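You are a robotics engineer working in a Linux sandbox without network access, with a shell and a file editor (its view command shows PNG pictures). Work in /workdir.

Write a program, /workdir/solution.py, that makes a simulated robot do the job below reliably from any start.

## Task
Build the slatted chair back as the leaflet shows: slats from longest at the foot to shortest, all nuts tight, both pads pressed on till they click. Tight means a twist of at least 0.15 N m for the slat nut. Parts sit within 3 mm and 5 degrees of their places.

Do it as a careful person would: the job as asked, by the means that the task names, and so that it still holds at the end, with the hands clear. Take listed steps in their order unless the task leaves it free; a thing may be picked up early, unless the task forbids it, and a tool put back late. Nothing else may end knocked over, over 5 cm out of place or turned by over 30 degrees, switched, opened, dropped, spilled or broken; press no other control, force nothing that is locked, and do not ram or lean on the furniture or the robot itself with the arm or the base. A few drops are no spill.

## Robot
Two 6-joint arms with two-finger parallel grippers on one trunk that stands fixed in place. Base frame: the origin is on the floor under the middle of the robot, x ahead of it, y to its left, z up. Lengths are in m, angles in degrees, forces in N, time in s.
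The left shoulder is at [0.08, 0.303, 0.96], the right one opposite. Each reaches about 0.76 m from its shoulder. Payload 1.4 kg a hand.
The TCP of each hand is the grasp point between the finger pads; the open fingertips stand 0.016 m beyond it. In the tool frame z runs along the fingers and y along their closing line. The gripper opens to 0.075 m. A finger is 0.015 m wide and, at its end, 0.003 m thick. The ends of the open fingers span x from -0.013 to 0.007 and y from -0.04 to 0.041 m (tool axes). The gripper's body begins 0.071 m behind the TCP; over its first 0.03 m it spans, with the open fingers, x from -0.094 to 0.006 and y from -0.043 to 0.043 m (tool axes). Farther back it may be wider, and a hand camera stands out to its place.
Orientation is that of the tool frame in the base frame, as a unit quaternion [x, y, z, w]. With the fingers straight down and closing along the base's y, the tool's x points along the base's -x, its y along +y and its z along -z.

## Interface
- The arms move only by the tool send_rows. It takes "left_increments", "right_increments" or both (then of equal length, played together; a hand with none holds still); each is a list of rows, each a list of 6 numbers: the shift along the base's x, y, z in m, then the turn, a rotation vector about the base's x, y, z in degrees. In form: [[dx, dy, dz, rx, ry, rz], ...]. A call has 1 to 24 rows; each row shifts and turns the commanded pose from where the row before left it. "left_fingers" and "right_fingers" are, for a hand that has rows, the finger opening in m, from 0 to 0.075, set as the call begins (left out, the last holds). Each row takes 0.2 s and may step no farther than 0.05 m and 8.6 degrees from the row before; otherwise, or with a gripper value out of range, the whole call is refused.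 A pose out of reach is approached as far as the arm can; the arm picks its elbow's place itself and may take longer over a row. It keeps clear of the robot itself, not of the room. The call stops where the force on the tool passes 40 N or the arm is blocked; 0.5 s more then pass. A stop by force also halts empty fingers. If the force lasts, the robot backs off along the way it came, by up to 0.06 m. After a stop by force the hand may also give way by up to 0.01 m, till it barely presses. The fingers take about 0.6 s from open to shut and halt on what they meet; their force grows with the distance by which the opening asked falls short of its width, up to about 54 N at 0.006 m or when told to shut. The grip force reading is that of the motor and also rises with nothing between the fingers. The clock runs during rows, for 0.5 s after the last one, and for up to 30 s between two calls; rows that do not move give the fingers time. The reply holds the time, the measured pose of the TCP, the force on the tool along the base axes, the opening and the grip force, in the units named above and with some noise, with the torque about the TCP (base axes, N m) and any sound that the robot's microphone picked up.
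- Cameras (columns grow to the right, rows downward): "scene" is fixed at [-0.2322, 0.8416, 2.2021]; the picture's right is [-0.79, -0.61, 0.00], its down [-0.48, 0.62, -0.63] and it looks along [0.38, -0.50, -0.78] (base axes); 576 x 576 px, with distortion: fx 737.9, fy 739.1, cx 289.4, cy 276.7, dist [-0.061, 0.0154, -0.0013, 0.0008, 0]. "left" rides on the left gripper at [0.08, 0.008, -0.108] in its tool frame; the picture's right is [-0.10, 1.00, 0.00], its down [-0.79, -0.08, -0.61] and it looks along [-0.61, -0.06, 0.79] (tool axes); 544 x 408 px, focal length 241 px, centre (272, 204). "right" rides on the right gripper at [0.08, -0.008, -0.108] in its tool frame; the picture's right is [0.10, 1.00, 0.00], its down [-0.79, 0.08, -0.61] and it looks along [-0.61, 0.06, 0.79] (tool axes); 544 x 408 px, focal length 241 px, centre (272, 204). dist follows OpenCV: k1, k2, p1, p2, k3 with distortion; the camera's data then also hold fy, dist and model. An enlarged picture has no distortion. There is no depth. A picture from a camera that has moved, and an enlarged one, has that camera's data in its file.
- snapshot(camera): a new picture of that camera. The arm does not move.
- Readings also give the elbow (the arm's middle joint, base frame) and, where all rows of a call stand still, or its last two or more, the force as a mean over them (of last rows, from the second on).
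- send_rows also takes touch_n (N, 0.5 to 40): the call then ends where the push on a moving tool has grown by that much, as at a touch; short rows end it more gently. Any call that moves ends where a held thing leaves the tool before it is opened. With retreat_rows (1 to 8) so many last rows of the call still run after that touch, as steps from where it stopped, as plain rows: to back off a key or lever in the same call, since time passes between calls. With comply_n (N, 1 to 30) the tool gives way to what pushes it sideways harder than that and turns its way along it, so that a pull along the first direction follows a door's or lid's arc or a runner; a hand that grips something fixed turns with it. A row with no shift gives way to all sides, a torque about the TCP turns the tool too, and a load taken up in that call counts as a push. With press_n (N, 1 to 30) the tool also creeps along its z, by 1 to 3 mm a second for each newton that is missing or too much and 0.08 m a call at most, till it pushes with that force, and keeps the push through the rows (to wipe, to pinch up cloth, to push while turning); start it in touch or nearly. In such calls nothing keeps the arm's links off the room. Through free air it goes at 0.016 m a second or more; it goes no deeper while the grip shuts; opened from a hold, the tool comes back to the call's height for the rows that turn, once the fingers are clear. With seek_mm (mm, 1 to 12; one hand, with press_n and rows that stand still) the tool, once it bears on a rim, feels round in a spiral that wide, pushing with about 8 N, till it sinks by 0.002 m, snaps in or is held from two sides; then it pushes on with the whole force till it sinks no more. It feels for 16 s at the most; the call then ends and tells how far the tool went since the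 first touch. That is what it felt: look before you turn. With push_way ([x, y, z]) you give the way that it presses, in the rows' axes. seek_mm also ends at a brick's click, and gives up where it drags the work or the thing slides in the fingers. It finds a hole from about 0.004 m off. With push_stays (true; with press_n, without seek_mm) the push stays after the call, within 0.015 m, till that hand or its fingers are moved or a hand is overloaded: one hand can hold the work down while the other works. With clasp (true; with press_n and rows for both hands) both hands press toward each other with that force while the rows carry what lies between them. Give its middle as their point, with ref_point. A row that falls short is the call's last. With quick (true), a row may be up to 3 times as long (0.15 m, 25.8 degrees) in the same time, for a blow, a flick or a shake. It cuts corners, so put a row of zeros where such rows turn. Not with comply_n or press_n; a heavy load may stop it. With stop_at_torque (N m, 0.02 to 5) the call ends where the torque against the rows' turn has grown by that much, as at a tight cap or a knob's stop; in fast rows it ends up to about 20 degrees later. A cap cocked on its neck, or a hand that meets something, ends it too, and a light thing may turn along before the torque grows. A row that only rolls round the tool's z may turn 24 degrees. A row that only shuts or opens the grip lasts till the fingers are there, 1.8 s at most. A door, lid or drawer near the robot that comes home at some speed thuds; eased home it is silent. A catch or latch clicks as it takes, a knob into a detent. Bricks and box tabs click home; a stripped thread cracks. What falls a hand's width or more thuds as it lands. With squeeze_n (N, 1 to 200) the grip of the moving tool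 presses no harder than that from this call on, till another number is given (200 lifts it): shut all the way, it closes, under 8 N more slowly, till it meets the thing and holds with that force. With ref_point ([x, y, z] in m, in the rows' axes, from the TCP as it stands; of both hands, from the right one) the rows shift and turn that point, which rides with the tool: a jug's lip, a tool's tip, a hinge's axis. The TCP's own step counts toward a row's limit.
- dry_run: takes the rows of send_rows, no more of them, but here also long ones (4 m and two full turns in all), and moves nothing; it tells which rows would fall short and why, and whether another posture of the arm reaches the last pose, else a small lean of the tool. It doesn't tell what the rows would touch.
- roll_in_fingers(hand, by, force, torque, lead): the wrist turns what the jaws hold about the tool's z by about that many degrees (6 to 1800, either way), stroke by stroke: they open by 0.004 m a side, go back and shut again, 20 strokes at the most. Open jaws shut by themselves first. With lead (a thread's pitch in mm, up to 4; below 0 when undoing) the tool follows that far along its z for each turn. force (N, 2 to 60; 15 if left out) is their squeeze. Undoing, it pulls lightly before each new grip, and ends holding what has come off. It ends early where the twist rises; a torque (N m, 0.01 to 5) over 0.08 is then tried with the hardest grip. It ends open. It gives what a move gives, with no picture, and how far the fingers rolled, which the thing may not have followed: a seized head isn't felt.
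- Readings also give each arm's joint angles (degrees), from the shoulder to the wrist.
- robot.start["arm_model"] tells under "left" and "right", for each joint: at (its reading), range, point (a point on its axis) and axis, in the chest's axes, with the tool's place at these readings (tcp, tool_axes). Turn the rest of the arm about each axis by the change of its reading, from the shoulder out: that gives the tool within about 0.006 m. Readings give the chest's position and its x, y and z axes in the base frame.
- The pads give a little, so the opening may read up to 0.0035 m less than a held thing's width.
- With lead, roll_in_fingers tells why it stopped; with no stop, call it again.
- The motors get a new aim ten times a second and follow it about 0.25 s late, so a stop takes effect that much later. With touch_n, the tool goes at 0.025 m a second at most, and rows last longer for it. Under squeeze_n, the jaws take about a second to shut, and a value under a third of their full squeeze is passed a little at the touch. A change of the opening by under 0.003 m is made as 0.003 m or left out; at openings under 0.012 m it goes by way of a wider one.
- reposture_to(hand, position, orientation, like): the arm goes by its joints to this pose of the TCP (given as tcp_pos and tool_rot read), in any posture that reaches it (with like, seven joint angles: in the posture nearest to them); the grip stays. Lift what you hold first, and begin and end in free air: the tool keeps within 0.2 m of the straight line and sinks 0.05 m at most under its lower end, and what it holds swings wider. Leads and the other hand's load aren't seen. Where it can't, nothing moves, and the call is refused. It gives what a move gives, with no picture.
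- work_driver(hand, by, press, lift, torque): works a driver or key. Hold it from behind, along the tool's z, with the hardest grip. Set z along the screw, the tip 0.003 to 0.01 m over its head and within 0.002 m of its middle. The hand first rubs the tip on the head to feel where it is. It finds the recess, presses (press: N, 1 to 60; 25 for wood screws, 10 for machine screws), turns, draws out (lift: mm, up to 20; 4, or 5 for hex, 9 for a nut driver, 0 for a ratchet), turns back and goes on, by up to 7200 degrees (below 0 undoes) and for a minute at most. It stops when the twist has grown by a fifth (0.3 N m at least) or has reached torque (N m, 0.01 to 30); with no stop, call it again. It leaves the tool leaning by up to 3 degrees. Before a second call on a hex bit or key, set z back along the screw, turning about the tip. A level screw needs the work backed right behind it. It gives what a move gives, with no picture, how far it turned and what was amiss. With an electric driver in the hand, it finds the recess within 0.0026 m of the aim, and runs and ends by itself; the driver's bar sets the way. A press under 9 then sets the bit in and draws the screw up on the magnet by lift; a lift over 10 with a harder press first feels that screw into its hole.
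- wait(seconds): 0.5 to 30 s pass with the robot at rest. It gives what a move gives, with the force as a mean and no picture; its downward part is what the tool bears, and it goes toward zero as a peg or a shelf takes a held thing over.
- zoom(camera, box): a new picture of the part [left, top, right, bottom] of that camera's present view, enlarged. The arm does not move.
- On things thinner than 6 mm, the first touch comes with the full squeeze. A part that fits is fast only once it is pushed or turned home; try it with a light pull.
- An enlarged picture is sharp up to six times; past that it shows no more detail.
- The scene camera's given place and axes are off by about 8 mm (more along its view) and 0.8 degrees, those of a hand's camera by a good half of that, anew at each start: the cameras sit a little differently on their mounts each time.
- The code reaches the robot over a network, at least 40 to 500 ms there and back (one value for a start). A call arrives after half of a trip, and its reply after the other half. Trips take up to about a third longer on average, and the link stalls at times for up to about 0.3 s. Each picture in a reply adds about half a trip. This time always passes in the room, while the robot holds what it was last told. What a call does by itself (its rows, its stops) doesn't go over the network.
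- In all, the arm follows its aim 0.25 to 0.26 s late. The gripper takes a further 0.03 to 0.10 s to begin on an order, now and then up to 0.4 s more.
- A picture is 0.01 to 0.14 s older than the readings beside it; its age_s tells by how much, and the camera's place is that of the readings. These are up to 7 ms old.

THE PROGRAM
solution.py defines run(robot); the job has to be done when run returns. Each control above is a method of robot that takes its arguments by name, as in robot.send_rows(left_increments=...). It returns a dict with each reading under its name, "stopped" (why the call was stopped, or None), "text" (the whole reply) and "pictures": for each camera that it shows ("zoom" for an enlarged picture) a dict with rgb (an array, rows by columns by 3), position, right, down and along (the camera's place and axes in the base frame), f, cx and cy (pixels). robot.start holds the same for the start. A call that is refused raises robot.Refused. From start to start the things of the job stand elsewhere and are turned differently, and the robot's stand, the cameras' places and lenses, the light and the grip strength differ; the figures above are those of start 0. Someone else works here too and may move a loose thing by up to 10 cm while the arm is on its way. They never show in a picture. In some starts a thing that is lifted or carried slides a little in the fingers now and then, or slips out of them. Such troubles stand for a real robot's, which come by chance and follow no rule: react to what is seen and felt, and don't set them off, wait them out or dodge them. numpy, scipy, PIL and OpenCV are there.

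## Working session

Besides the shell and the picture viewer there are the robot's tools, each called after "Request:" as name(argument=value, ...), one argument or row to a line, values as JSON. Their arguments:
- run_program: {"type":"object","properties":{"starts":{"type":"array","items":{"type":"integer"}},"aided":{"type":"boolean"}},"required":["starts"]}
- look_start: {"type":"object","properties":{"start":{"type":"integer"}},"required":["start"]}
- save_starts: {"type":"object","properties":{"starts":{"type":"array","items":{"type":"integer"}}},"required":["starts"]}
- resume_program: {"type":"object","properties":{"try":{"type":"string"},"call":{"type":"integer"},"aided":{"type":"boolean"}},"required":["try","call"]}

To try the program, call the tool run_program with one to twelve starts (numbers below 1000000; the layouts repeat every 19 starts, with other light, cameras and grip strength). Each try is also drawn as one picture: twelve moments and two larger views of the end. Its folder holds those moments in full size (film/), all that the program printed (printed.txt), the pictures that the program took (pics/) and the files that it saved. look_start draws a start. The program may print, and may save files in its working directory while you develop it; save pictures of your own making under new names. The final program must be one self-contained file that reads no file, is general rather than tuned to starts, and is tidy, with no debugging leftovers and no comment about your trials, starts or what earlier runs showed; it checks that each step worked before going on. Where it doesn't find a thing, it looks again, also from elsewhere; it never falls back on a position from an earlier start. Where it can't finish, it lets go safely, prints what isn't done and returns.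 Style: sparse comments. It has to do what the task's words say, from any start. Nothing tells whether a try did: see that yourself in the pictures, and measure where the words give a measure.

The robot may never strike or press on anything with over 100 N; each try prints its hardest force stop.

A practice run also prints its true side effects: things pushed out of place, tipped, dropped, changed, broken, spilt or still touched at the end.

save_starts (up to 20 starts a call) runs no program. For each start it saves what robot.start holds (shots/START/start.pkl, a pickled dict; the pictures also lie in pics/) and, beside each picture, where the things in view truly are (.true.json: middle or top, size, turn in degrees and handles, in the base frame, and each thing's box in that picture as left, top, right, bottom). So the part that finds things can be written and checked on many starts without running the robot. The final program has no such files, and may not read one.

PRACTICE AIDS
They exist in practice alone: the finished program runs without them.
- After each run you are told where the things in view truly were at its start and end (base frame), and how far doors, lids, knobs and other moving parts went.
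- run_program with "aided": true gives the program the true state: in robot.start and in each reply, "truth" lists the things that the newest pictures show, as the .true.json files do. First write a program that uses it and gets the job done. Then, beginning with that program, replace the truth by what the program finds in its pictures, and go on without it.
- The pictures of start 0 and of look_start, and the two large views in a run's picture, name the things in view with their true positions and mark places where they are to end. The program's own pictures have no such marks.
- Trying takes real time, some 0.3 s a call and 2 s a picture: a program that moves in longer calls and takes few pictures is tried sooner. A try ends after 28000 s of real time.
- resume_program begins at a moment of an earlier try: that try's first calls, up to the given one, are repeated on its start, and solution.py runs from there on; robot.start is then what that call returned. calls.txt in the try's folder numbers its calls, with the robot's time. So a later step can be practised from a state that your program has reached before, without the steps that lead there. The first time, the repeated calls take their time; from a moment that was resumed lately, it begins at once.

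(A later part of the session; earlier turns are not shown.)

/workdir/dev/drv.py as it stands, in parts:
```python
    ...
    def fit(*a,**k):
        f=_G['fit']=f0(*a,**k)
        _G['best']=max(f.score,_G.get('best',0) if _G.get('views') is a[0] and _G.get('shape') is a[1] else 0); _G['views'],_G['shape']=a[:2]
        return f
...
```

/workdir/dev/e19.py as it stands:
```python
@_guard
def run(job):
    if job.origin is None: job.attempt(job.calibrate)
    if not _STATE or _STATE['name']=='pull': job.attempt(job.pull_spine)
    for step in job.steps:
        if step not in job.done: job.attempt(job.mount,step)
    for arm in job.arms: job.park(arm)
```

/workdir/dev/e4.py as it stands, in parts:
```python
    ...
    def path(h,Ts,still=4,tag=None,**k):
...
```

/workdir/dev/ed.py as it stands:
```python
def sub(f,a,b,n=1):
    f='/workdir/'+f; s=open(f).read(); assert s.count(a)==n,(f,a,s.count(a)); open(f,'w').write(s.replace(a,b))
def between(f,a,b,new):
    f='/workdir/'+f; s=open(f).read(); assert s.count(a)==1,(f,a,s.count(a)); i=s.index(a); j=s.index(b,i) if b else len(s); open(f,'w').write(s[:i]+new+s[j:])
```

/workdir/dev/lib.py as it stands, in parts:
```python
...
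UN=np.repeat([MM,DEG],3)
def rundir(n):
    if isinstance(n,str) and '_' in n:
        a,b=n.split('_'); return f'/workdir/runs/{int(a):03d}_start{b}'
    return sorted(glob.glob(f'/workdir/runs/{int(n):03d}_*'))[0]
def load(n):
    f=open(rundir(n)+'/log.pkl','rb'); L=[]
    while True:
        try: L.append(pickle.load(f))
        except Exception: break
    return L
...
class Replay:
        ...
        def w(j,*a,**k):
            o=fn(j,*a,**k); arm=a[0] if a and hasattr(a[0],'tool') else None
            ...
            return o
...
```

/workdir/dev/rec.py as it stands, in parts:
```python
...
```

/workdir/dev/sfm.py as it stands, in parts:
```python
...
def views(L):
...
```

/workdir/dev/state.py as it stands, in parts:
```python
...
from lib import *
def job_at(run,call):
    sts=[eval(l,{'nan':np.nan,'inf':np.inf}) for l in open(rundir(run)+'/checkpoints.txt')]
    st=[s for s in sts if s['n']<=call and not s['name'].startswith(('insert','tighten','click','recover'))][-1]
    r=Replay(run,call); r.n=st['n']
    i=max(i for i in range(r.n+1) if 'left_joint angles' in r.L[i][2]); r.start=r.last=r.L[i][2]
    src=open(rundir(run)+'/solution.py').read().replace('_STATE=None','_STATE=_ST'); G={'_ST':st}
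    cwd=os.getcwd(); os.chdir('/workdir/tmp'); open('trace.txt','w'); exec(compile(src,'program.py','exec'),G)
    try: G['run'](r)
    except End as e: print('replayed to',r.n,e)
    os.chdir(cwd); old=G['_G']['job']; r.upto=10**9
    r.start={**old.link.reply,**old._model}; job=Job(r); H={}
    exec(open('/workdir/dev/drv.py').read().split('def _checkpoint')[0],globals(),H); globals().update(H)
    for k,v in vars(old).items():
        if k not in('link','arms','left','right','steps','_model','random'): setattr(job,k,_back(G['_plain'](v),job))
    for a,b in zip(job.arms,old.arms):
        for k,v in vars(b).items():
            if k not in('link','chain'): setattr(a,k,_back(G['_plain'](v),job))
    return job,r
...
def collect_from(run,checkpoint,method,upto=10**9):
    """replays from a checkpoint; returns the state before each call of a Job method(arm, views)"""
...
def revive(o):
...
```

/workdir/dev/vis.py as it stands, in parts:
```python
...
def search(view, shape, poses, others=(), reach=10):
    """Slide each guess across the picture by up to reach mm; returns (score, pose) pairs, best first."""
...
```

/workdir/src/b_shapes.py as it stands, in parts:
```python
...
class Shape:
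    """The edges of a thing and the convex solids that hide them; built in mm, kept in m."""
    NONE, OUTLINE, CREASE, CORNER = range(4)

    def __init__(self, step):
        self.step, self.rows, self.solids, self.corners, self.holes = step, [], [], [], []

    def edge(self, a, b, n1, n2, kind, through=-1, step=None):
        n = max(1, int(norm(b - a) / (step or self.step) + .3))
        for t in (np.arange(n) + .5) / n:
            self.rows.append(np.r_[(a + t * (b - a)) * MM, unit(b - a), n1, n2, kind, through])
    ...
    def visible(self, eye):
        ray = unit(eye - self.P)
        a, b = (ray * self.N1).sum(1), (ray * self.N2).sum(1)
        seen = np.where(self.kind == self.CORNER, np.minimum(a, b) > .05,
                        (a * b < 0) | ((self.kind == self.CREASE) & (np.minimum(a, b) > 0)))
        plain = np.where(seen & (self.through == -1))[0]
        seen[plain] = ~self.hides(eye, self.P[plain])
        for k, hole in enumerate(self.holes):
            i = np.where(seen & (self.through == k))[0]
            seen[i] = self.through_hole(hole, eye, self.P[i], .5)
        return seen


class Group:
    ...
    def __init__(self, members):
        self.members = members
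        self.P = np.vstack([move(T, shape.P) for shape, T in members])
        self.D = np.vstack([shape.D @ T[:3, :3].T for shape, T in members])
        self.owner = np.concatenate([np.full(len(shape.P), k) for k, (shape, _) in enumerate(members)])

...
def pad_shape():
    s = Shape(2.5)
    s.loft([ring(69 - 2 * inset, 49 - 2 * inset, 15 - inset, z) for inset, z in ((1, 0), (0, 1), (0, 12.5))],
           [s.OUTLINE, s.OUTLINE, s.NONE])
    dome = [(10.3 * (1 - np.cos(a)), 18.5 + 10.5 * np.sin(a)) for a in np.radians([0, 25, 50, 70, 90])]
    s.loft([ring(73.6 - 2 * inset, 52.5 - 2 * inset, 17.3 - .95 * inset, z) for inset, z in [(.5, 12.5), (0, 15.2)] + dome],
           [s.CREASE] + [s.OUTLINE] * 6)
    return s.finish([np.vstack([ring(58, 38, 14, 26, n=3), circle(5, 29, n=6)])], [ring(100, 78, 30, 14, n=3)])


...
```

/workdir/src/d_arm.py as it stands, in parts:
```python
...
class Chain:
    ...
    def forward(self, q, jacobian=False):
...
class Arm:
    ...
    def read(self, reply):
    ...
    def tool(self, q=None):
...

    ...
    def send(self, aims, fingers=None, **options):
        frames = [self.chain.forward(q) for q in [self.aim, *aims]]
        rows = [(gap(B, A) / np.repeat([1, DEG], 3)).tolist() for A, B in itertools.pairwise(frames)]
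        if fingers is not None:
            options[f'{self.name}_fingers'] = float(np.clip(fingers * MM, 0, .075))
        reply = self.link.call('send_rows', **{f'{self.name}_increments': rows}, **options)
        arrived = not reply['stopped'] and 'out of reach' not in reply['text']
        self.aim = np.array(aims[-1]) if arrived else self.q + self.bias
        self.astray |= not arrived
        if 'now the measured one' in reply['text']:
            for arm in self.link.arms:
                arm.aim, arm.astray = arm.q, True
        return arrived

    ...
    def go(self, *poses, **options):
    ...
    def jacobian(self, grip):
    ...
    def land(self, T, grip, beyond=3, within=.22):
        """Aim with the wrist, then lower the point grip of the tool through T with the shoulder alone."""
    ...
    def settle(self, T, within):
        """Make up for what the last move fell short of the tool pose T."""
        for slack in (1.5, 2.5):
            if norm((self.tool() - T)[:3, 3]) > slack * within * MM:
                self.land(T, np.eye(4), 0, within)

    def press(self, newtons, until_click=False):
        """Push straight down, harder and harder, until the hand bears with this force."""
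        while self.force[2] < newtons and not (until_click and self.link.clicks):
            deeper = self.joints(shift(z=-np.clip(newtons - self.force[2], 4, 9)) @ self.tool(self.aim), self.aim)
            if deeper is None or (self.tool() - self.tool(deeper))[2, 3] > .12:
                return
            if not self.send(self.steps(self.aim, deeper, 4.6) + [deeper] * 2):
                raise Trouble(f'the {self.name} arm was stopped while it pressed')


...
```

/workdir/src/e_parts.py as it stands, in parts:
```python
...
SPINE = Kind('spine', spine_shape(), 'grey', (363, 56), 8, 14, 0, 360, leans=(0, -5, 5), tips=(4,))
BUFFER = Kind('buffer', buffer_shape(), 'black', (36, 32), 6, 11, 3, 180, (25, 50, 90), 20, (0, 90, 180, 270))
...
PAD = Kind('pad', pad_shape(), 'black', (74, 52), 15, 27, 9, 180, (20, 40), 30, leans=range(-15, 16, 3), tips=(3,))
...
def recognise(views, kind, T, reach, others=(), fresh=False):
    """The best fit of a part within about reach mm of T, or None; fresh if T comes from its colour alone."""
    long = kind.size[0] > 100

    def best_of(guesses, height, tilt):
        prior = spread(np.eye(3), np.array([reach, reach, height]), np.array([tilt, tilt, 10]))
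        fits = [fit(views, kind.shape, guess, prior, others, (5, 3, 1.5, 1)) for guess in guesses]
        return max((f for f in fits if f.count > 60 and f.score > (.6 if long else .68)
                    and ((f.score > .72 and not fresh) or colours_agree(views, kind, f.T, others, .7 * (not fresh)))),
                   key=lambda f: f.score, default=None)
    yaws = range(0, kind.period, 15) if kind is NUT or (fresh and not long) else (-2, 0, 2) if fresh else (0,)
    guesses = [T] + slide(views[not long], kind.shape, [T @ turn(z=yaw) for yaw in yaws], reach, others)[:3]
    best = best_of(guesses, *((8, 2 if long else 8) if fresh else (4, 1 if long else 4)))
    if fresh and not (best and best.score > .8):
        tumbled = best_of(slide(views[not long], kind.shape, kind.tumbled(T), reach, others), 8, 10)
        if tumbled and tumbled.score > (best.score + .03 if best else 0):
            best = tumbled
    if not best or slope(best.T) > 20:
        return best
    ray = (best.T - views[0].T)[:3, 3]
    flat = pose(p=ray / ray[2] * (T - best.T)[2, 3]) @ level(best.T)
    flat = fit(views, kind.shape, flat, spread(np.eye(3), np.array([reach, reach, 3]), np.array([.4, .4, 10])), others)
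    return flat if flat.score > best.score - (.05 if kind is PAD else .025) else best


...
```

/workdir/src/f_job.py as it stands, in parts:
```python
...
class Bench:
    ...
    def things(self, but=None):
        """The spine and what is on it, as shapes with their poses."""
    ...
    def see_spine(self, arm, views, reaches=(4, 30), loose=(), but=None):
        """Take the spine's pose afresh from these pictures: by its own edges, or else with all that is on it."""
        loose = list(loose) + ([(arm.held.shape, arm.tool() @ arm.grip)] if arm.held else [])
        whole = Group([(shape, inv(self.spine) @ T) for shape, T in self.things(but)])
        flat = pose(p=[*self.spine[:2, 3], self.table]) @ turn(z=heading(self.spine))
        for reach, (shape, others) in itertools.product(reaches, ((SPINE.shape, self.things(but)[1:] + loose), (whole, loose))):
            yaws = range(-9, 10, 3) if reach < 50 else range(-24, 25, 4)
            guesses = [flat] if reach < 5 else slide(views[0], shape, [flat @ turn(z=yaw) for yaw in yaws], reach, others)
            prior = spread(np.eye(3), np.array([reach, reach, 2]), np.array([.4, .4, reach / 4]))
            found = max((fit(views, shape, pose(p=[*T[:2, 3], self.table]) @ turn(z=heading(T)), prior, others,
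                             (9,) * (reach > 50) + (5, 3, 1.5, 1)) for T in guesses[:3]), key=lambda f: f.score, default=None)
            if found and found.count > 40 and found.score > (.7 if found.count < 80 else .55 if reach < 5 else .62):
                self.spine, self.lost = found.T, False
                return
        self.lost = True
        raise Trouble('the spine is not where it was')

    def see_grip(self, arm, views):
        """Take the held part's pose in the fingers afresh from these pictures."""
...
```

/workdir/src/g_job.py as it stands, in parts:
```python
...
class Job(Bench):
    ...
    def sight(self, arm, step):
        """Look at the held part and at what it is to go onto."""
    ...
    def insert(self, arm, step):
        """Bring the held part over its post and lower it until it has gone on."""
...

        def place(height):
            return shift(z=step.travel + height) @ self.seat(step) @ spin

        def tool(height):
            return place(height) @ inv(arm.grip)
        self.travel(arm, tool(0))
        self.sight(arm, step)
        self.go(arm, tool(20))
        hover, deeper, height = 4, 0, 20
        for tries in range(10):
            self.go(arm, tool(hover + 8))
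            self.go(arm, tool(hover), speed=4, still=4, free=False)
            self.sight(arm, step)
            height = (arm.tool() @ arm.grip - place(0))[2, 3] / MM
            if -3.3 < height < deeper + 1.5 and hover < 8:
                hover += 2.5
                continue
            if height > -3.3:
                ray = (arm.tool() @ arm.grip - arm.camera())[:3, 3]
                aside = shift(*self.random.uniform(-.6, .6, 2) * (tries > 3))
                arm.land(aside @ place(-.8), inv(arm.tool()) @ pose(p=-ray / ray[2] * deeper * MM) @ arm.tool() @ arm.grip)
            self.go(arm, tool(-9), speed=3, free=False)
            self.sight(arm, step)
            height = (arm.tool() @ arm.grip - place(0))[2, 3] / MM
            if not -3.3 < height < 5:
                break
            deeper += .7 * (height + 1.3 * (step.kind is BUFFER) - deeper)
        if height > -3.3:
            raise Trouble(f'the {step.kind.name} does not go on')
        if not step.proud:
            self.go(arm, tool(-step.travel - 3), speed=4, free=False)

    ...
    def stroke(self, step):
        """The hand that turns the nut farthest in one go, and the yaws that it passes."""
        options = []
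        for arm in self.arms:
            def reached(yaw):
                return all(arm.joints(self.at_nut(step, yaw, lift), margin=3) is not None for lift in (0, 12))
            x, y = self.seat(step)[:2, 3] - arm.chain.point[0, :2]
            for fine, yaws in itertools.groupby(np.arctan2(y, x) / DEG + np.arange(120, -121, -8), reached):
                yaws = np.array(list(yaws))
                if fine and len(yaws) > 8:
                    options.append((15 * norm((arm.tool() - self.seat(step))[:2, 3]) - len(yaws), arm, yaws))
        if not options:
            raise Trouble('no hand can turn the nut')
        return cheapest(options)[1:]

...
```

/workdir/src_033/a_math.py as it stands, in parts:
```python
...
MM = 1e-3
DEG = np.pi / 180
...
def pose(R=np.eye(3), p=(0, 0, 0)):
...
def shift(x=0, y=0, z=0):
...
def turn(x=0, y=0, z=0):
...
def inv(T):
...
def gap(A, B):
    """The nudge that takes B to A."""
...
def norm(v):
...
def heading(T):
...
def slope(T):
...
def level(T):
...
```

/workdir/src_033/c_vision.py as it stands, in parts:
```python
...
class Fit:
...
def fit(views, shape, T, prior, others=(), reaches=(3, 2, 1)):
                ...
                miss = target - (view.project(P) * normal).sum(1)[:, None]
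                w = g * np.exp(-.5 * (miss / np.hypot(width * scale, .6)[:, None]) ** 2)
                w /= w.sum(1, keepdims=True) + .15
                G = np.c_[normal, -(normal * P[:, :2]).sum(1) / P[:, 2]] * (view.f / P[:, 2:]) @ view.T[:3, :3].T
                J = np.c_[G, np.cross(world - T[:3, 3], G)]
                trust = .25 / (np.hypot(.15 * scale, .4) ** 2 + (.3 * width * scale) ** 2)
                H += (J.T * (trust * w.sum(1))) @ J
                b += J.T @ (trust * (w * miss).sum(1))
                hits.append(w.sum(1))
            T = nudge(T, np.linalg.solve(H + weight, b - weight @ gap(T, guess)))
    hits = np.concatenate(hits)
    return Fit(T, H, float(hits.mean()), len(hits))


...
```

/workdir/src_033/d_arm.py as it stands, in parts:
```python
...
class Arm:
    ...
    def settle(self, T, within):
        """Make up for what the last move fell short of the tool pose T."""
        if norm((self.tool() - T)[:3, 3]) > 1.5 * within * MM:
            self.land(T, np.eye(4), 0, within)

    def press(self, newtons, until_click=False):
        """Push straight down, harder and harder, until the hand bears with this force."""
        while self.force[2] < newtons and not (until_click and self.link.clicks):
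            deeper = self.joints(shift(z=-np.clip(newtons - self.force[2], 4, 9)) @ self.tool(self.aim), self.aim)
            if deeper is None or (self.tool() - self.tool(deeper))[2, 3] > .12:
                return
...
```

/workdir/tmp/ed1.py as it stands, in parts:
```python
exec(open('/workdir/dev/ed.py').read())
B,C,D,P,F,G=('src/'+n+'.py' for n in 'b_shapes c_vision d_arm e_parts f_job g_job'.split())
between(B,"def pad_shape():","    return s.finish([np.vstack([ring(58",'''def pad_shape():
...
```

View /workdir/tmp/a.png

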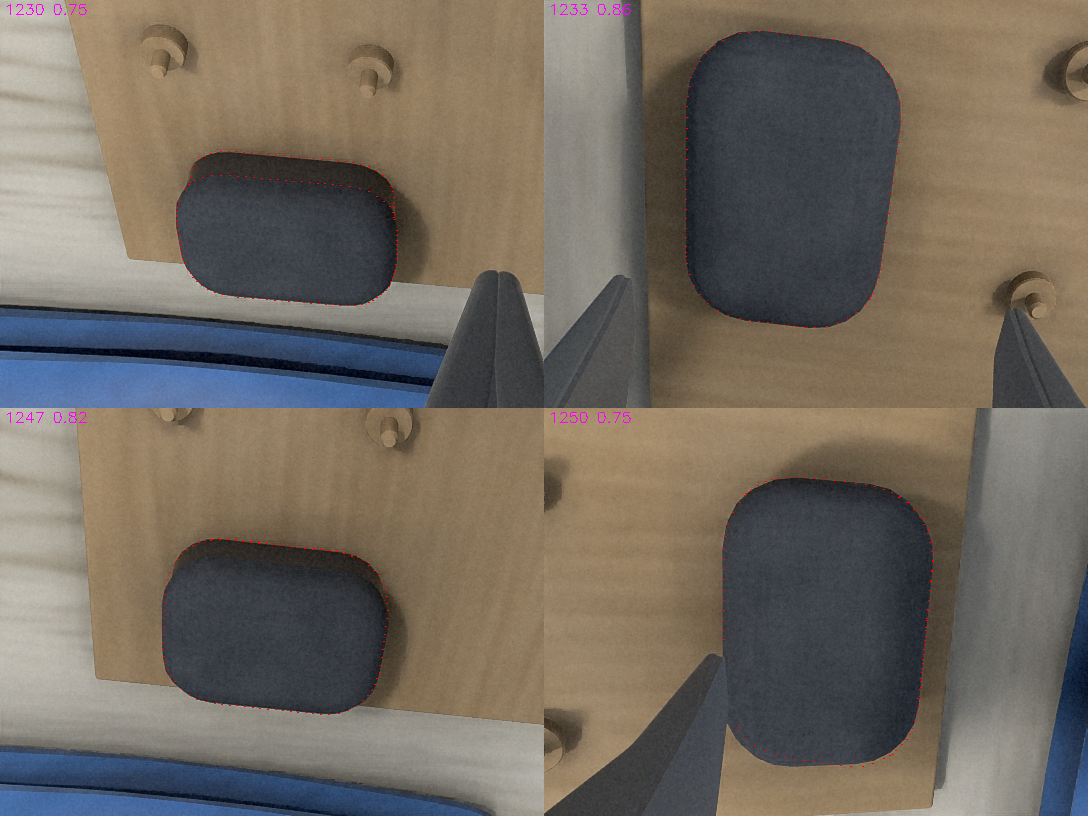

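```bash
cd /workdir; cat > tmp/ed2.py <<'E'
exec(open('/workdir/dev/ed.py').read())
B,C,D,P,F,G=('src/'+n+'.py' for n in 'b_shapes c_vision d_arm e_parts f_job g_job'.split())
sub(B,"NONE, OUTLINE, CREASE, CORNER = range(4)","NONE, OUTLINE, CREASE, FAINT, CORNER = range(5)")
sub(B,"((self.kind == self.CREASE) & (np.minimum(a, b) > 0))","((self.kind != self.OUTLINE) & (np.minimum(a, b) > 0))")
sub(B,"[s.CREASE] + [s.OUTLINE] * 6)","[s.FAINT] + [s.OUTLINE] * 6)")
sub(B,"        self.owner = np","        self.kind = np.concatenate([shape.kind for shape, _ in members])\n        self.owner = np")
sub(C,"hits.append(w.sum(1))","hits.append(w.sum(1)[shape.kind[i] != Shape.FAINT])")
sub(C,"return Fit(T, H, float(hits.mean()), len(hits))","return Fit(T, H, hits.sum() / max(len(hits), 1), len(hits))")
between(P,"    if not best or slope(best.T) > 20:","    flat = fit(",'''    if not best or slope(best.T) > (45 if kind is PAD else 20):
        return best
    up = shift(z=kind.centre)
    ray = (best.T @ up - views[0].T)[:3, 3]
    flat = pose(p=ray / ray[2] * ((T - best.T) @ up)[2, 3]) @ level(best.T @ up) @ inv(up)
''')
between(F,"        for reach, (shape, others) in itertools.product(reaches,","            yaws = range(-9",'''        ways = (SPINE.shape, self.things(but)[1:] + loose), (whole, loose)
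        for reach, count, (shape, others) in itertools.product(reaches, (80, 40), ways):
''')
sub(F,"found.count > 40 and found.score > (.7 if found.count < 80 else","found.count > count and found.score > (.7 if count < 80 else")
sub(D,"""        frames = [self.chain.forward(q) for q in [self.aim, *aims]]
""","""        aims = np.clip(aims, self.chain.low + DEG, self.chain.high - DEG)
        frames = [self.chain.forward(q) for q in [self.aim, *aims]]
""")
sub(D,"self.aim = np.array(aims[-1]) if arrived","self.aim = aims[-1] if arrived")
between(D,"        for slack in (1.5, 2.5):","    def press(",'''        if norm((self.tool() - T)[:3, 3]) > 1.5 * within * MM:
            self.land(T, np.eye(4), 0, within)
        for _ in range(3):
            short = (self.tool() - T)[2, 3]
            if short > 1.5 * within * MM and self.force[2] < 6:
                self.send([self.aim - np.eye(6)[1] * short / self.jacobian(np.eye(4))[2, 1]] * 3)

''')
sub(G,"""            self.go(arm, tool(-9), speed=3, free=False)
            self.sight(arm, step)
            height = (arm.tool() @ arm.grip - place(0))[2, 3] / MM
            if not -3.3 < height < 5:
                break
            deeper += .7 * (height + 1.3 * (step.kind is BUFFER) - deeper)
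""","""            self.go(arm, tool(-9), speed=3, free=False)
            deeper += .7 * (height() + (1.7 if step.kind is BUFFER else .4) - deeper)
            self.sight(arm, step)
            if not -3.3 < height() < 5:
                break
""")
sub(G,"""            height = (arm.tool() @ arm.grip - place(0))[2, 3] / MM
            if -3.3 < height < deeper + 1.5 and hover < 8:""","""            if -3.3 < height() < deeper + 1.5 and hover < 8:""")
sub(G,"            if height > -3.3:\n                ray","            if height() > -3.3:\n                ray")
sub(G,"        if height > -3.3:\n            raise","        if height() > -3.3:\n            raise")
sub(G,"hover, deeper, height = 4, 0, 20","hover, deeper = 4, 0")
sub(G,"""            return place(height) @ inv(arm.grip)
""","""            return place(above) @ inv(arm.grip)

        def height():
            return (arm.tool() @ arm.grip - place(0))[2, 3] / MM
""")
sub(G,"def tool(height):","def tool(above):")
sub(G,"""def place(height):
            return shift(z=step.travel + height)""","""def place(above):
            return shift(z=step.travel + above)""")
E
python3 tmp/ed2.py; cd dev; python3 - <<'E'
import sys; sys.path.insert(0,'/workdir/dev')
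from lib import *
L=load('34_18')
print([ (i,np.delete(L[i][2]['right_joint angles'],2)[5],L[i][2]['text'].split('allow a turn')[1][:50].split('\n')[0]) for i in range(537,553) if 'allow a turn' in L[i][2]['text']])
E
```

```text
[(537, np.float64(-107.3), " about the tool's z of: [230.0, 0.0]"), (538, np.float64(-107.4), " about the tool's z of: [230.0, 0.0]"), (539, np.float64(-98.6), " about the tool's z of: [220.0, -20.0]"), (540, np.float64(-86.1), " about the tool's z of: [210.0, -30.0]"), (541, np.float64(-74.6), " about the tool's z of: [200.0, -40.0]"), (542, np.float64(-56.7), " about the tool's z of: [180.0, -60.0]"), (543, np.float64(-38.2), " about the tool's z of: [160.0, -80.0]"), (544, np.float64(-19.9), " about the tool's z of: [140.0, -100.0]"), (545, np.float64(-1.9), " about the tool's z of: [120.0, -120.0]"), (546, np.float64(15.9), " about the tool's z of: [100.0, -140.0]"), (547, np.float64(34.1), " about the tool's z of: [80.0, -160.0]"), (548, np.float64(52.6), " about the tool's z of: [60.0, -180.0]"), (549, np.float64(71.4), " about the tool's z of: [40.0, -200.0]"), (550, np.float64(91.0), " about the tool's z of: [20.0, -220.0]"), (551, np.float64(108.0), " about the tool's z of: [0.0, -240.0]"), (552, np.float64(109.5), " about the tool's z of: [0.0, -240.0]")]
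```

```bash
cd /workdir/dev; python3 - <<'E'
import sys; sys.path.insert(0,'/workdir/dev')
from lib import *
for run in ('34_18','33_4','33_9','33_15'):
    L=load(run)
    for h in ('left','right'):
        Q=np.array([np.delete(r[h+'_joint angles'],2) for _,_,r in L if h+'_joint angles' in r]); print(run,h,Q.min(0),Q.max(0))
    for i,(n,k,r) in enumerate(L):
        if 'out of reach' in r.get('text',''): print(i,[x[:200] for x in r['text'].split('\n') if 'out of reach' in x],r['left_joint angles'],r['right_joint angles'])
E
grep -h "out of reach" /workdir/runs/03[23]_*/trace.txt | cut -c1-160 | head
```

```text
34_18 left [ -58.6    4.5   44.5   33.9   88.3 -103.8] [ 60.9  62.  131.3  61.8 109.5 113.1]
34_18 right [ -56.8  -15.6   29.6   32.4   67.2 -108.9] [ 61.8  71.2 125.3  78.1 107.5 110.3]
552 ["right hand out of reach, approached as far as the arm can: row 1 (row 1: the arm can't take that pose from this posture; short by 0.0 m and 3.0 degrees)"] [-57.9, 26.0, 0.0, 98.7, 52.8, 92.1, -8.8] [31.4, 28.8, 0.0, 113.5, 36.8, 87.8, 109.5]
33_4 left [ -60.1  -14.9   38.3   19.2   62.4 -116.7] [ 58.5  65.2 145.1  80.3 114.4 111.1]
33_4 right [ -59.2  -19.2   35.4   15.4   62.9 -113.7] [ 64.4  64.7 146.4  80.2 117.3 109.5]
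33_9 left [ -59.4  -17.1   49.1   29.3   63.4 -112.3] [ 67.6  60.9 145.3  80.6 113.9 110.5]
33_9 right [ -59.3  -14.6   17.5    5.6   72.1 -117.4] [ 71.7  75.6 132.7  87.8 115.5 108.3]
886 ['right hand out of reach, approached as far as the arm can: row 1 (row 1: joint 6 at its end (1 is at the shoulder); short by 0.006 m and 1.0 degrees)'] [-57.8, 23.5, 0.0, 100.7, 54.1, 90.7, -5.2] [46.9, 46.6, 0.0, 75.3, 65.5, 72.2, -117.0]
891 ['right hand out of reach, approached as far as the arm can: row 9 (row 9: joint 4 at its end (1 is at the shoulder); short by 0.003 m and 8.0 degrees)'] [-57.8, 23.6, 0.0, 100.7, 54.1, 90.6, -5.3] [47.6, 72.0, 0.0, 32.4, 87.4, 97.8, 36.3]
33_15 left [ -59.1  -18.3   40.3    4.8   62.2 -104.3] [ 68.7  66.7 143.8  81.9 115.9 105.8]
33_15 right [ -59.5  -18.5   31.1   -0.5   68.7 -110.7] [ 65.   69.4 141.3  81.8 118.9 111.2]
1446 2554.0    ! ["left hand out of reach, approached as far as the arm can: row 9 (row 9: the arm would meet the robot's body; s"]
 886 1759.1    ! ['right hand out of reach, approached as far as the arm can: row 1 (row 1: joint 6 at its end (1 is at the shoul']
 891 1774.9    ! ['right hand out of reach, approached as far as the arm can: row 9 (row 9: joint 4 at its end (1 is at the shoul']
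```

```bash
cd /workdir; python3 - <<'E'
exec(open('/workdir/dev/ed.py').read())
sub('src/g_job.py',"- len(yaws), arm, yaws))","- len(yaws), arm, yaws[:-1]))")
E
cd dev; cat > t7.py <<'E'
from state import *
O=[revive(o) for f in 'ab' for o in pickle.load(open(f'/workdir/tmp/pads{f}.pkl','rb'))]
O+=[revive(o) for o in collect_from('34_18','pad 1','see_grip')]
class A:
    held=PAD; name='x'
    def tool(s): return s.T
class J(Bench):
    def __init__(s): pass
    def things(s): return s.th
f0=fit; best=[]
def fit(*a,**k):
    f=f0(*a,**k); best.append(f.score); return f
last=None
for o in O:
    a=A(); a.T=o['tool']; j=J(); j.th=o['things']; key=(o['run'],round(o['grip'][0,3],3)); best.clear()
    a.grip=o['grip'] if last is None or o['n']-ln>25 or o['run']!=lr else last
    try: j.see_grip(a,o['views'])
    except Trouble as t: print(t)
    d=gap(a.grip,last)/UN if last is not None else 0
    if np.abs(d).max()>1 or max(best)<.78: print(o['run'],o['n'],'%.2f'%max(best),len(best),(gap(a.grip,turn(y=180)@turn(z=round(heading(inv(turn(y=180))@a.grip)/180)*180))/UN).round(1))
    last,ln,lr=a.grip,o['n'],o['run']
E
timeout 550 python3 t7.py | cut -c1-150 | head -60
```

```text
Traceback (most recent call last):
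  File "/workdir/dev/t7.py", line 3, in <module>
    O+=[revive(o) for o in collect_from('34_18','pad 1','see_grip')]
                           ~~~~~~~~~~~~^^^^^^^^^^^^^^^^^^^^^^^^^^^^
  File "/workdir/dev/state.py", line 27, in collect_from
    i=max(i for i in range(r.n+1) if 'left_joint angles' in r.L[i][2]); r.start=r.last=r.L[i][2]
  File "/workdir/dev/state.py", line 27, in <genexpr>
    i=max(i for i in range(r.n+1) if 'left_joint angles' in r.L[i][2]); r.start=r.last=r.L[i][2]
                                                            ~~~^^^
IndexError: list index out of range
```

```bash
cd /workdir/dev; cat build.py; python3 - <<'E'
s=open('state.py').read()
s=s.replace('def job_at(run,call):','''def source(run):
    src=open(rundir(run)+'/solution.py').read(); m=re.search(r'^_STATE=(\\{.*)$',src,re.M); off=eval(m[1],{'nan':np.nan,'inf':np.inf})['n'] if m else 0
    sts=[eval(l,{'nan':np.nan,'inf':np.inf}) for l in open(rundir(run)+'/checkpoints.txt')]
    for s in sts: s['n']-=off
    return (src.replace(m[0],'') if m else src).replace('_STATE=None','_STATE=_ST'),sts
def job_at(run,call):''')
s=s.replace("""    sts=[eval(l,{'nan':np.nan,'inf':np.inf}) for l in open(rundir(run)+'/checkpoints.txt')]
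    st=""","""    src,sts=source(run)
    st=""").replace("src=open(rundir(run)+'/solution.py').read().replace('_STATE=None','_STATE=_ST'); G=","G=")
open('state.py','w').write(s)
E
timeout 550 python3 t7.py | cut -c1-150 | head -60
```

```text
"""build.py main.py [run checkpoint-name] -> solution.py"""
import sys,glob
src=''.join(open(f).read() for f in sorted(glob.glob('/workdir/src/*.py')))+open('/workdir/dev/rec.py').read()+open('/workdir/dev/drv.py').read()
if len(sys.argv)>2:
    a,b=sys.argv[2].split('_'); d=glob.glob(f'/workdir/runs/{int(a):03d}_*start{b}')[0]
    st=[s for l in open(d+'/checkpoints.txt') for s in [eval(l,{'inf':1e999})] if s['name']==sys.argv[3]][int(sys.argv[4]) if len(sys.argv)>4 else 0]
    src+=f'_STATE={st!r}\n'; print('resume',d.split('/')[-1],'call',st['n'])
src+=open(sys.argv[1]).read()
compile(src,'solution.py','exec'); open('/workdir/solution.py','w').write(src)
Trying again: the fingers do not get down beside the pad.
Trying again: the fingers do not get down beside the pad.Traceback (most recent call last):
  File "/workdir/dev/t7.py", line 20, in <module>
    if np.abs(d).max()>1 or max(best)<.78: print(o['run'],o['n'],'%.2f'%max(best),len(best),(gap(a.grip,turn(y=180)@turn(z=round(heading(inv(turn(y=180))@a.grip)/180)*180))/UN).round(1))
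                            ~~~^^^^^^
ValueError: max() iterable argument is empty
```

```bash
cd /workdir/dev; sed -i 's/^last=None/import lib; lib.fit=fit; last=None/' t7.py; timeout 550 python3 t7.py | cut -c1-150 | head -60
```

```text
Trying again: the fingers do not get down beside the pad.
Trying again: the fingers do not get down beside the pad.
33_4 867 0.86 6 [13.3 -0.1 21.1 -0.1 23.1 -1.1]
33_4 902 0.83 6 [ 2.3 -0.1 18.9  1.1  1.  -0. ]
33_4 960 0.85 6 [-1.3  0.  22.5 -0.1 -1.6 -0.5]
33_4 964 0.85 6 [-1.8 -0.1 26.6  0.1 -3.5 -0.9]
33_5 1007 0.83 6 [ 2.2 -1.5 26.3  4.4 -0.1 -0.7]
33_5 1012 0.84 6 [ 2.3 -1.8 26.3  5.7 -0.1 -1. ]
33_5 1029 0.84 6 [ 2.5  0.1 21.3  0.3  0.6 -1. ]
33_5 1032 0.85 6 [ 2.5  0.3 21.3 -0.7  0.6 -0.9]
33_5 1087 0.85 6 [ 4.7 -1.8 26.6  5.6 12.7 -1.3]
33_9 1267 0.86 6 [ 2.   0.  19.8  0.2  0.2  0.3]
33_9 1288 0.84 6 [ 0.2 -0.6 21.   2.1  0.5 -0.5]
33_9 1357 0.85 6 [-1.9  0.  21.1 -0.  -7.4  0.1]
33_9 1400 0.84 6 [-2.6  0.8 19.  -2.1 -7.  -1. ]
33_10 1044 0.81 6 [ 5.1  0.1 20.7 -0.5 14.5 -1. ]
33_10 1108 0.84 6 [-0.4  0.  17.9  0.2  0.  -0.1]
33_15 1296 0.86 6 [ 5.6  0.1 21.1 -0.4 20.3 -0.3]
33_15 1361 0.86 6 [-0.9  0.  20.9 -0.1 -0.4 -0.7]
33_16 1269 0.84 6 [ 0.1 -1.5 25.   4.7  0.4  0.4]
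33_16 1273 0.84 6 [ 0.2 -1.8 24.9  5.7  0.4  0.3]
33_16 1291 0.84 6 [-0.8 -0.8 22.4  3.1  1.2 -0. ]
33_16 1312 0.86 10 [-17.2  -2.5  15.7  11.9 -30.6   1.7]
33_16 1315 0.85 6 [-20.8  -1.9   3.3  11.7 -29.6   2.6]
34_18 1187 0.84 6 [ 5.2  1.3 26.1 -4.6 20.4  0.1]
34_18 1272 0.85 10 [ 2.9 -3.4 24.  13.3 -0.5  0.2]
```

```bash
cd /workdir; python3 dev/build.py dev/e19.py; rm -rf src_035; cp -r src src_035; df -h /workdir | tail -1; du -sh runs
```

```text
/dev/vda        252G  6.3G   75G   8% /
4.2G	runs
```

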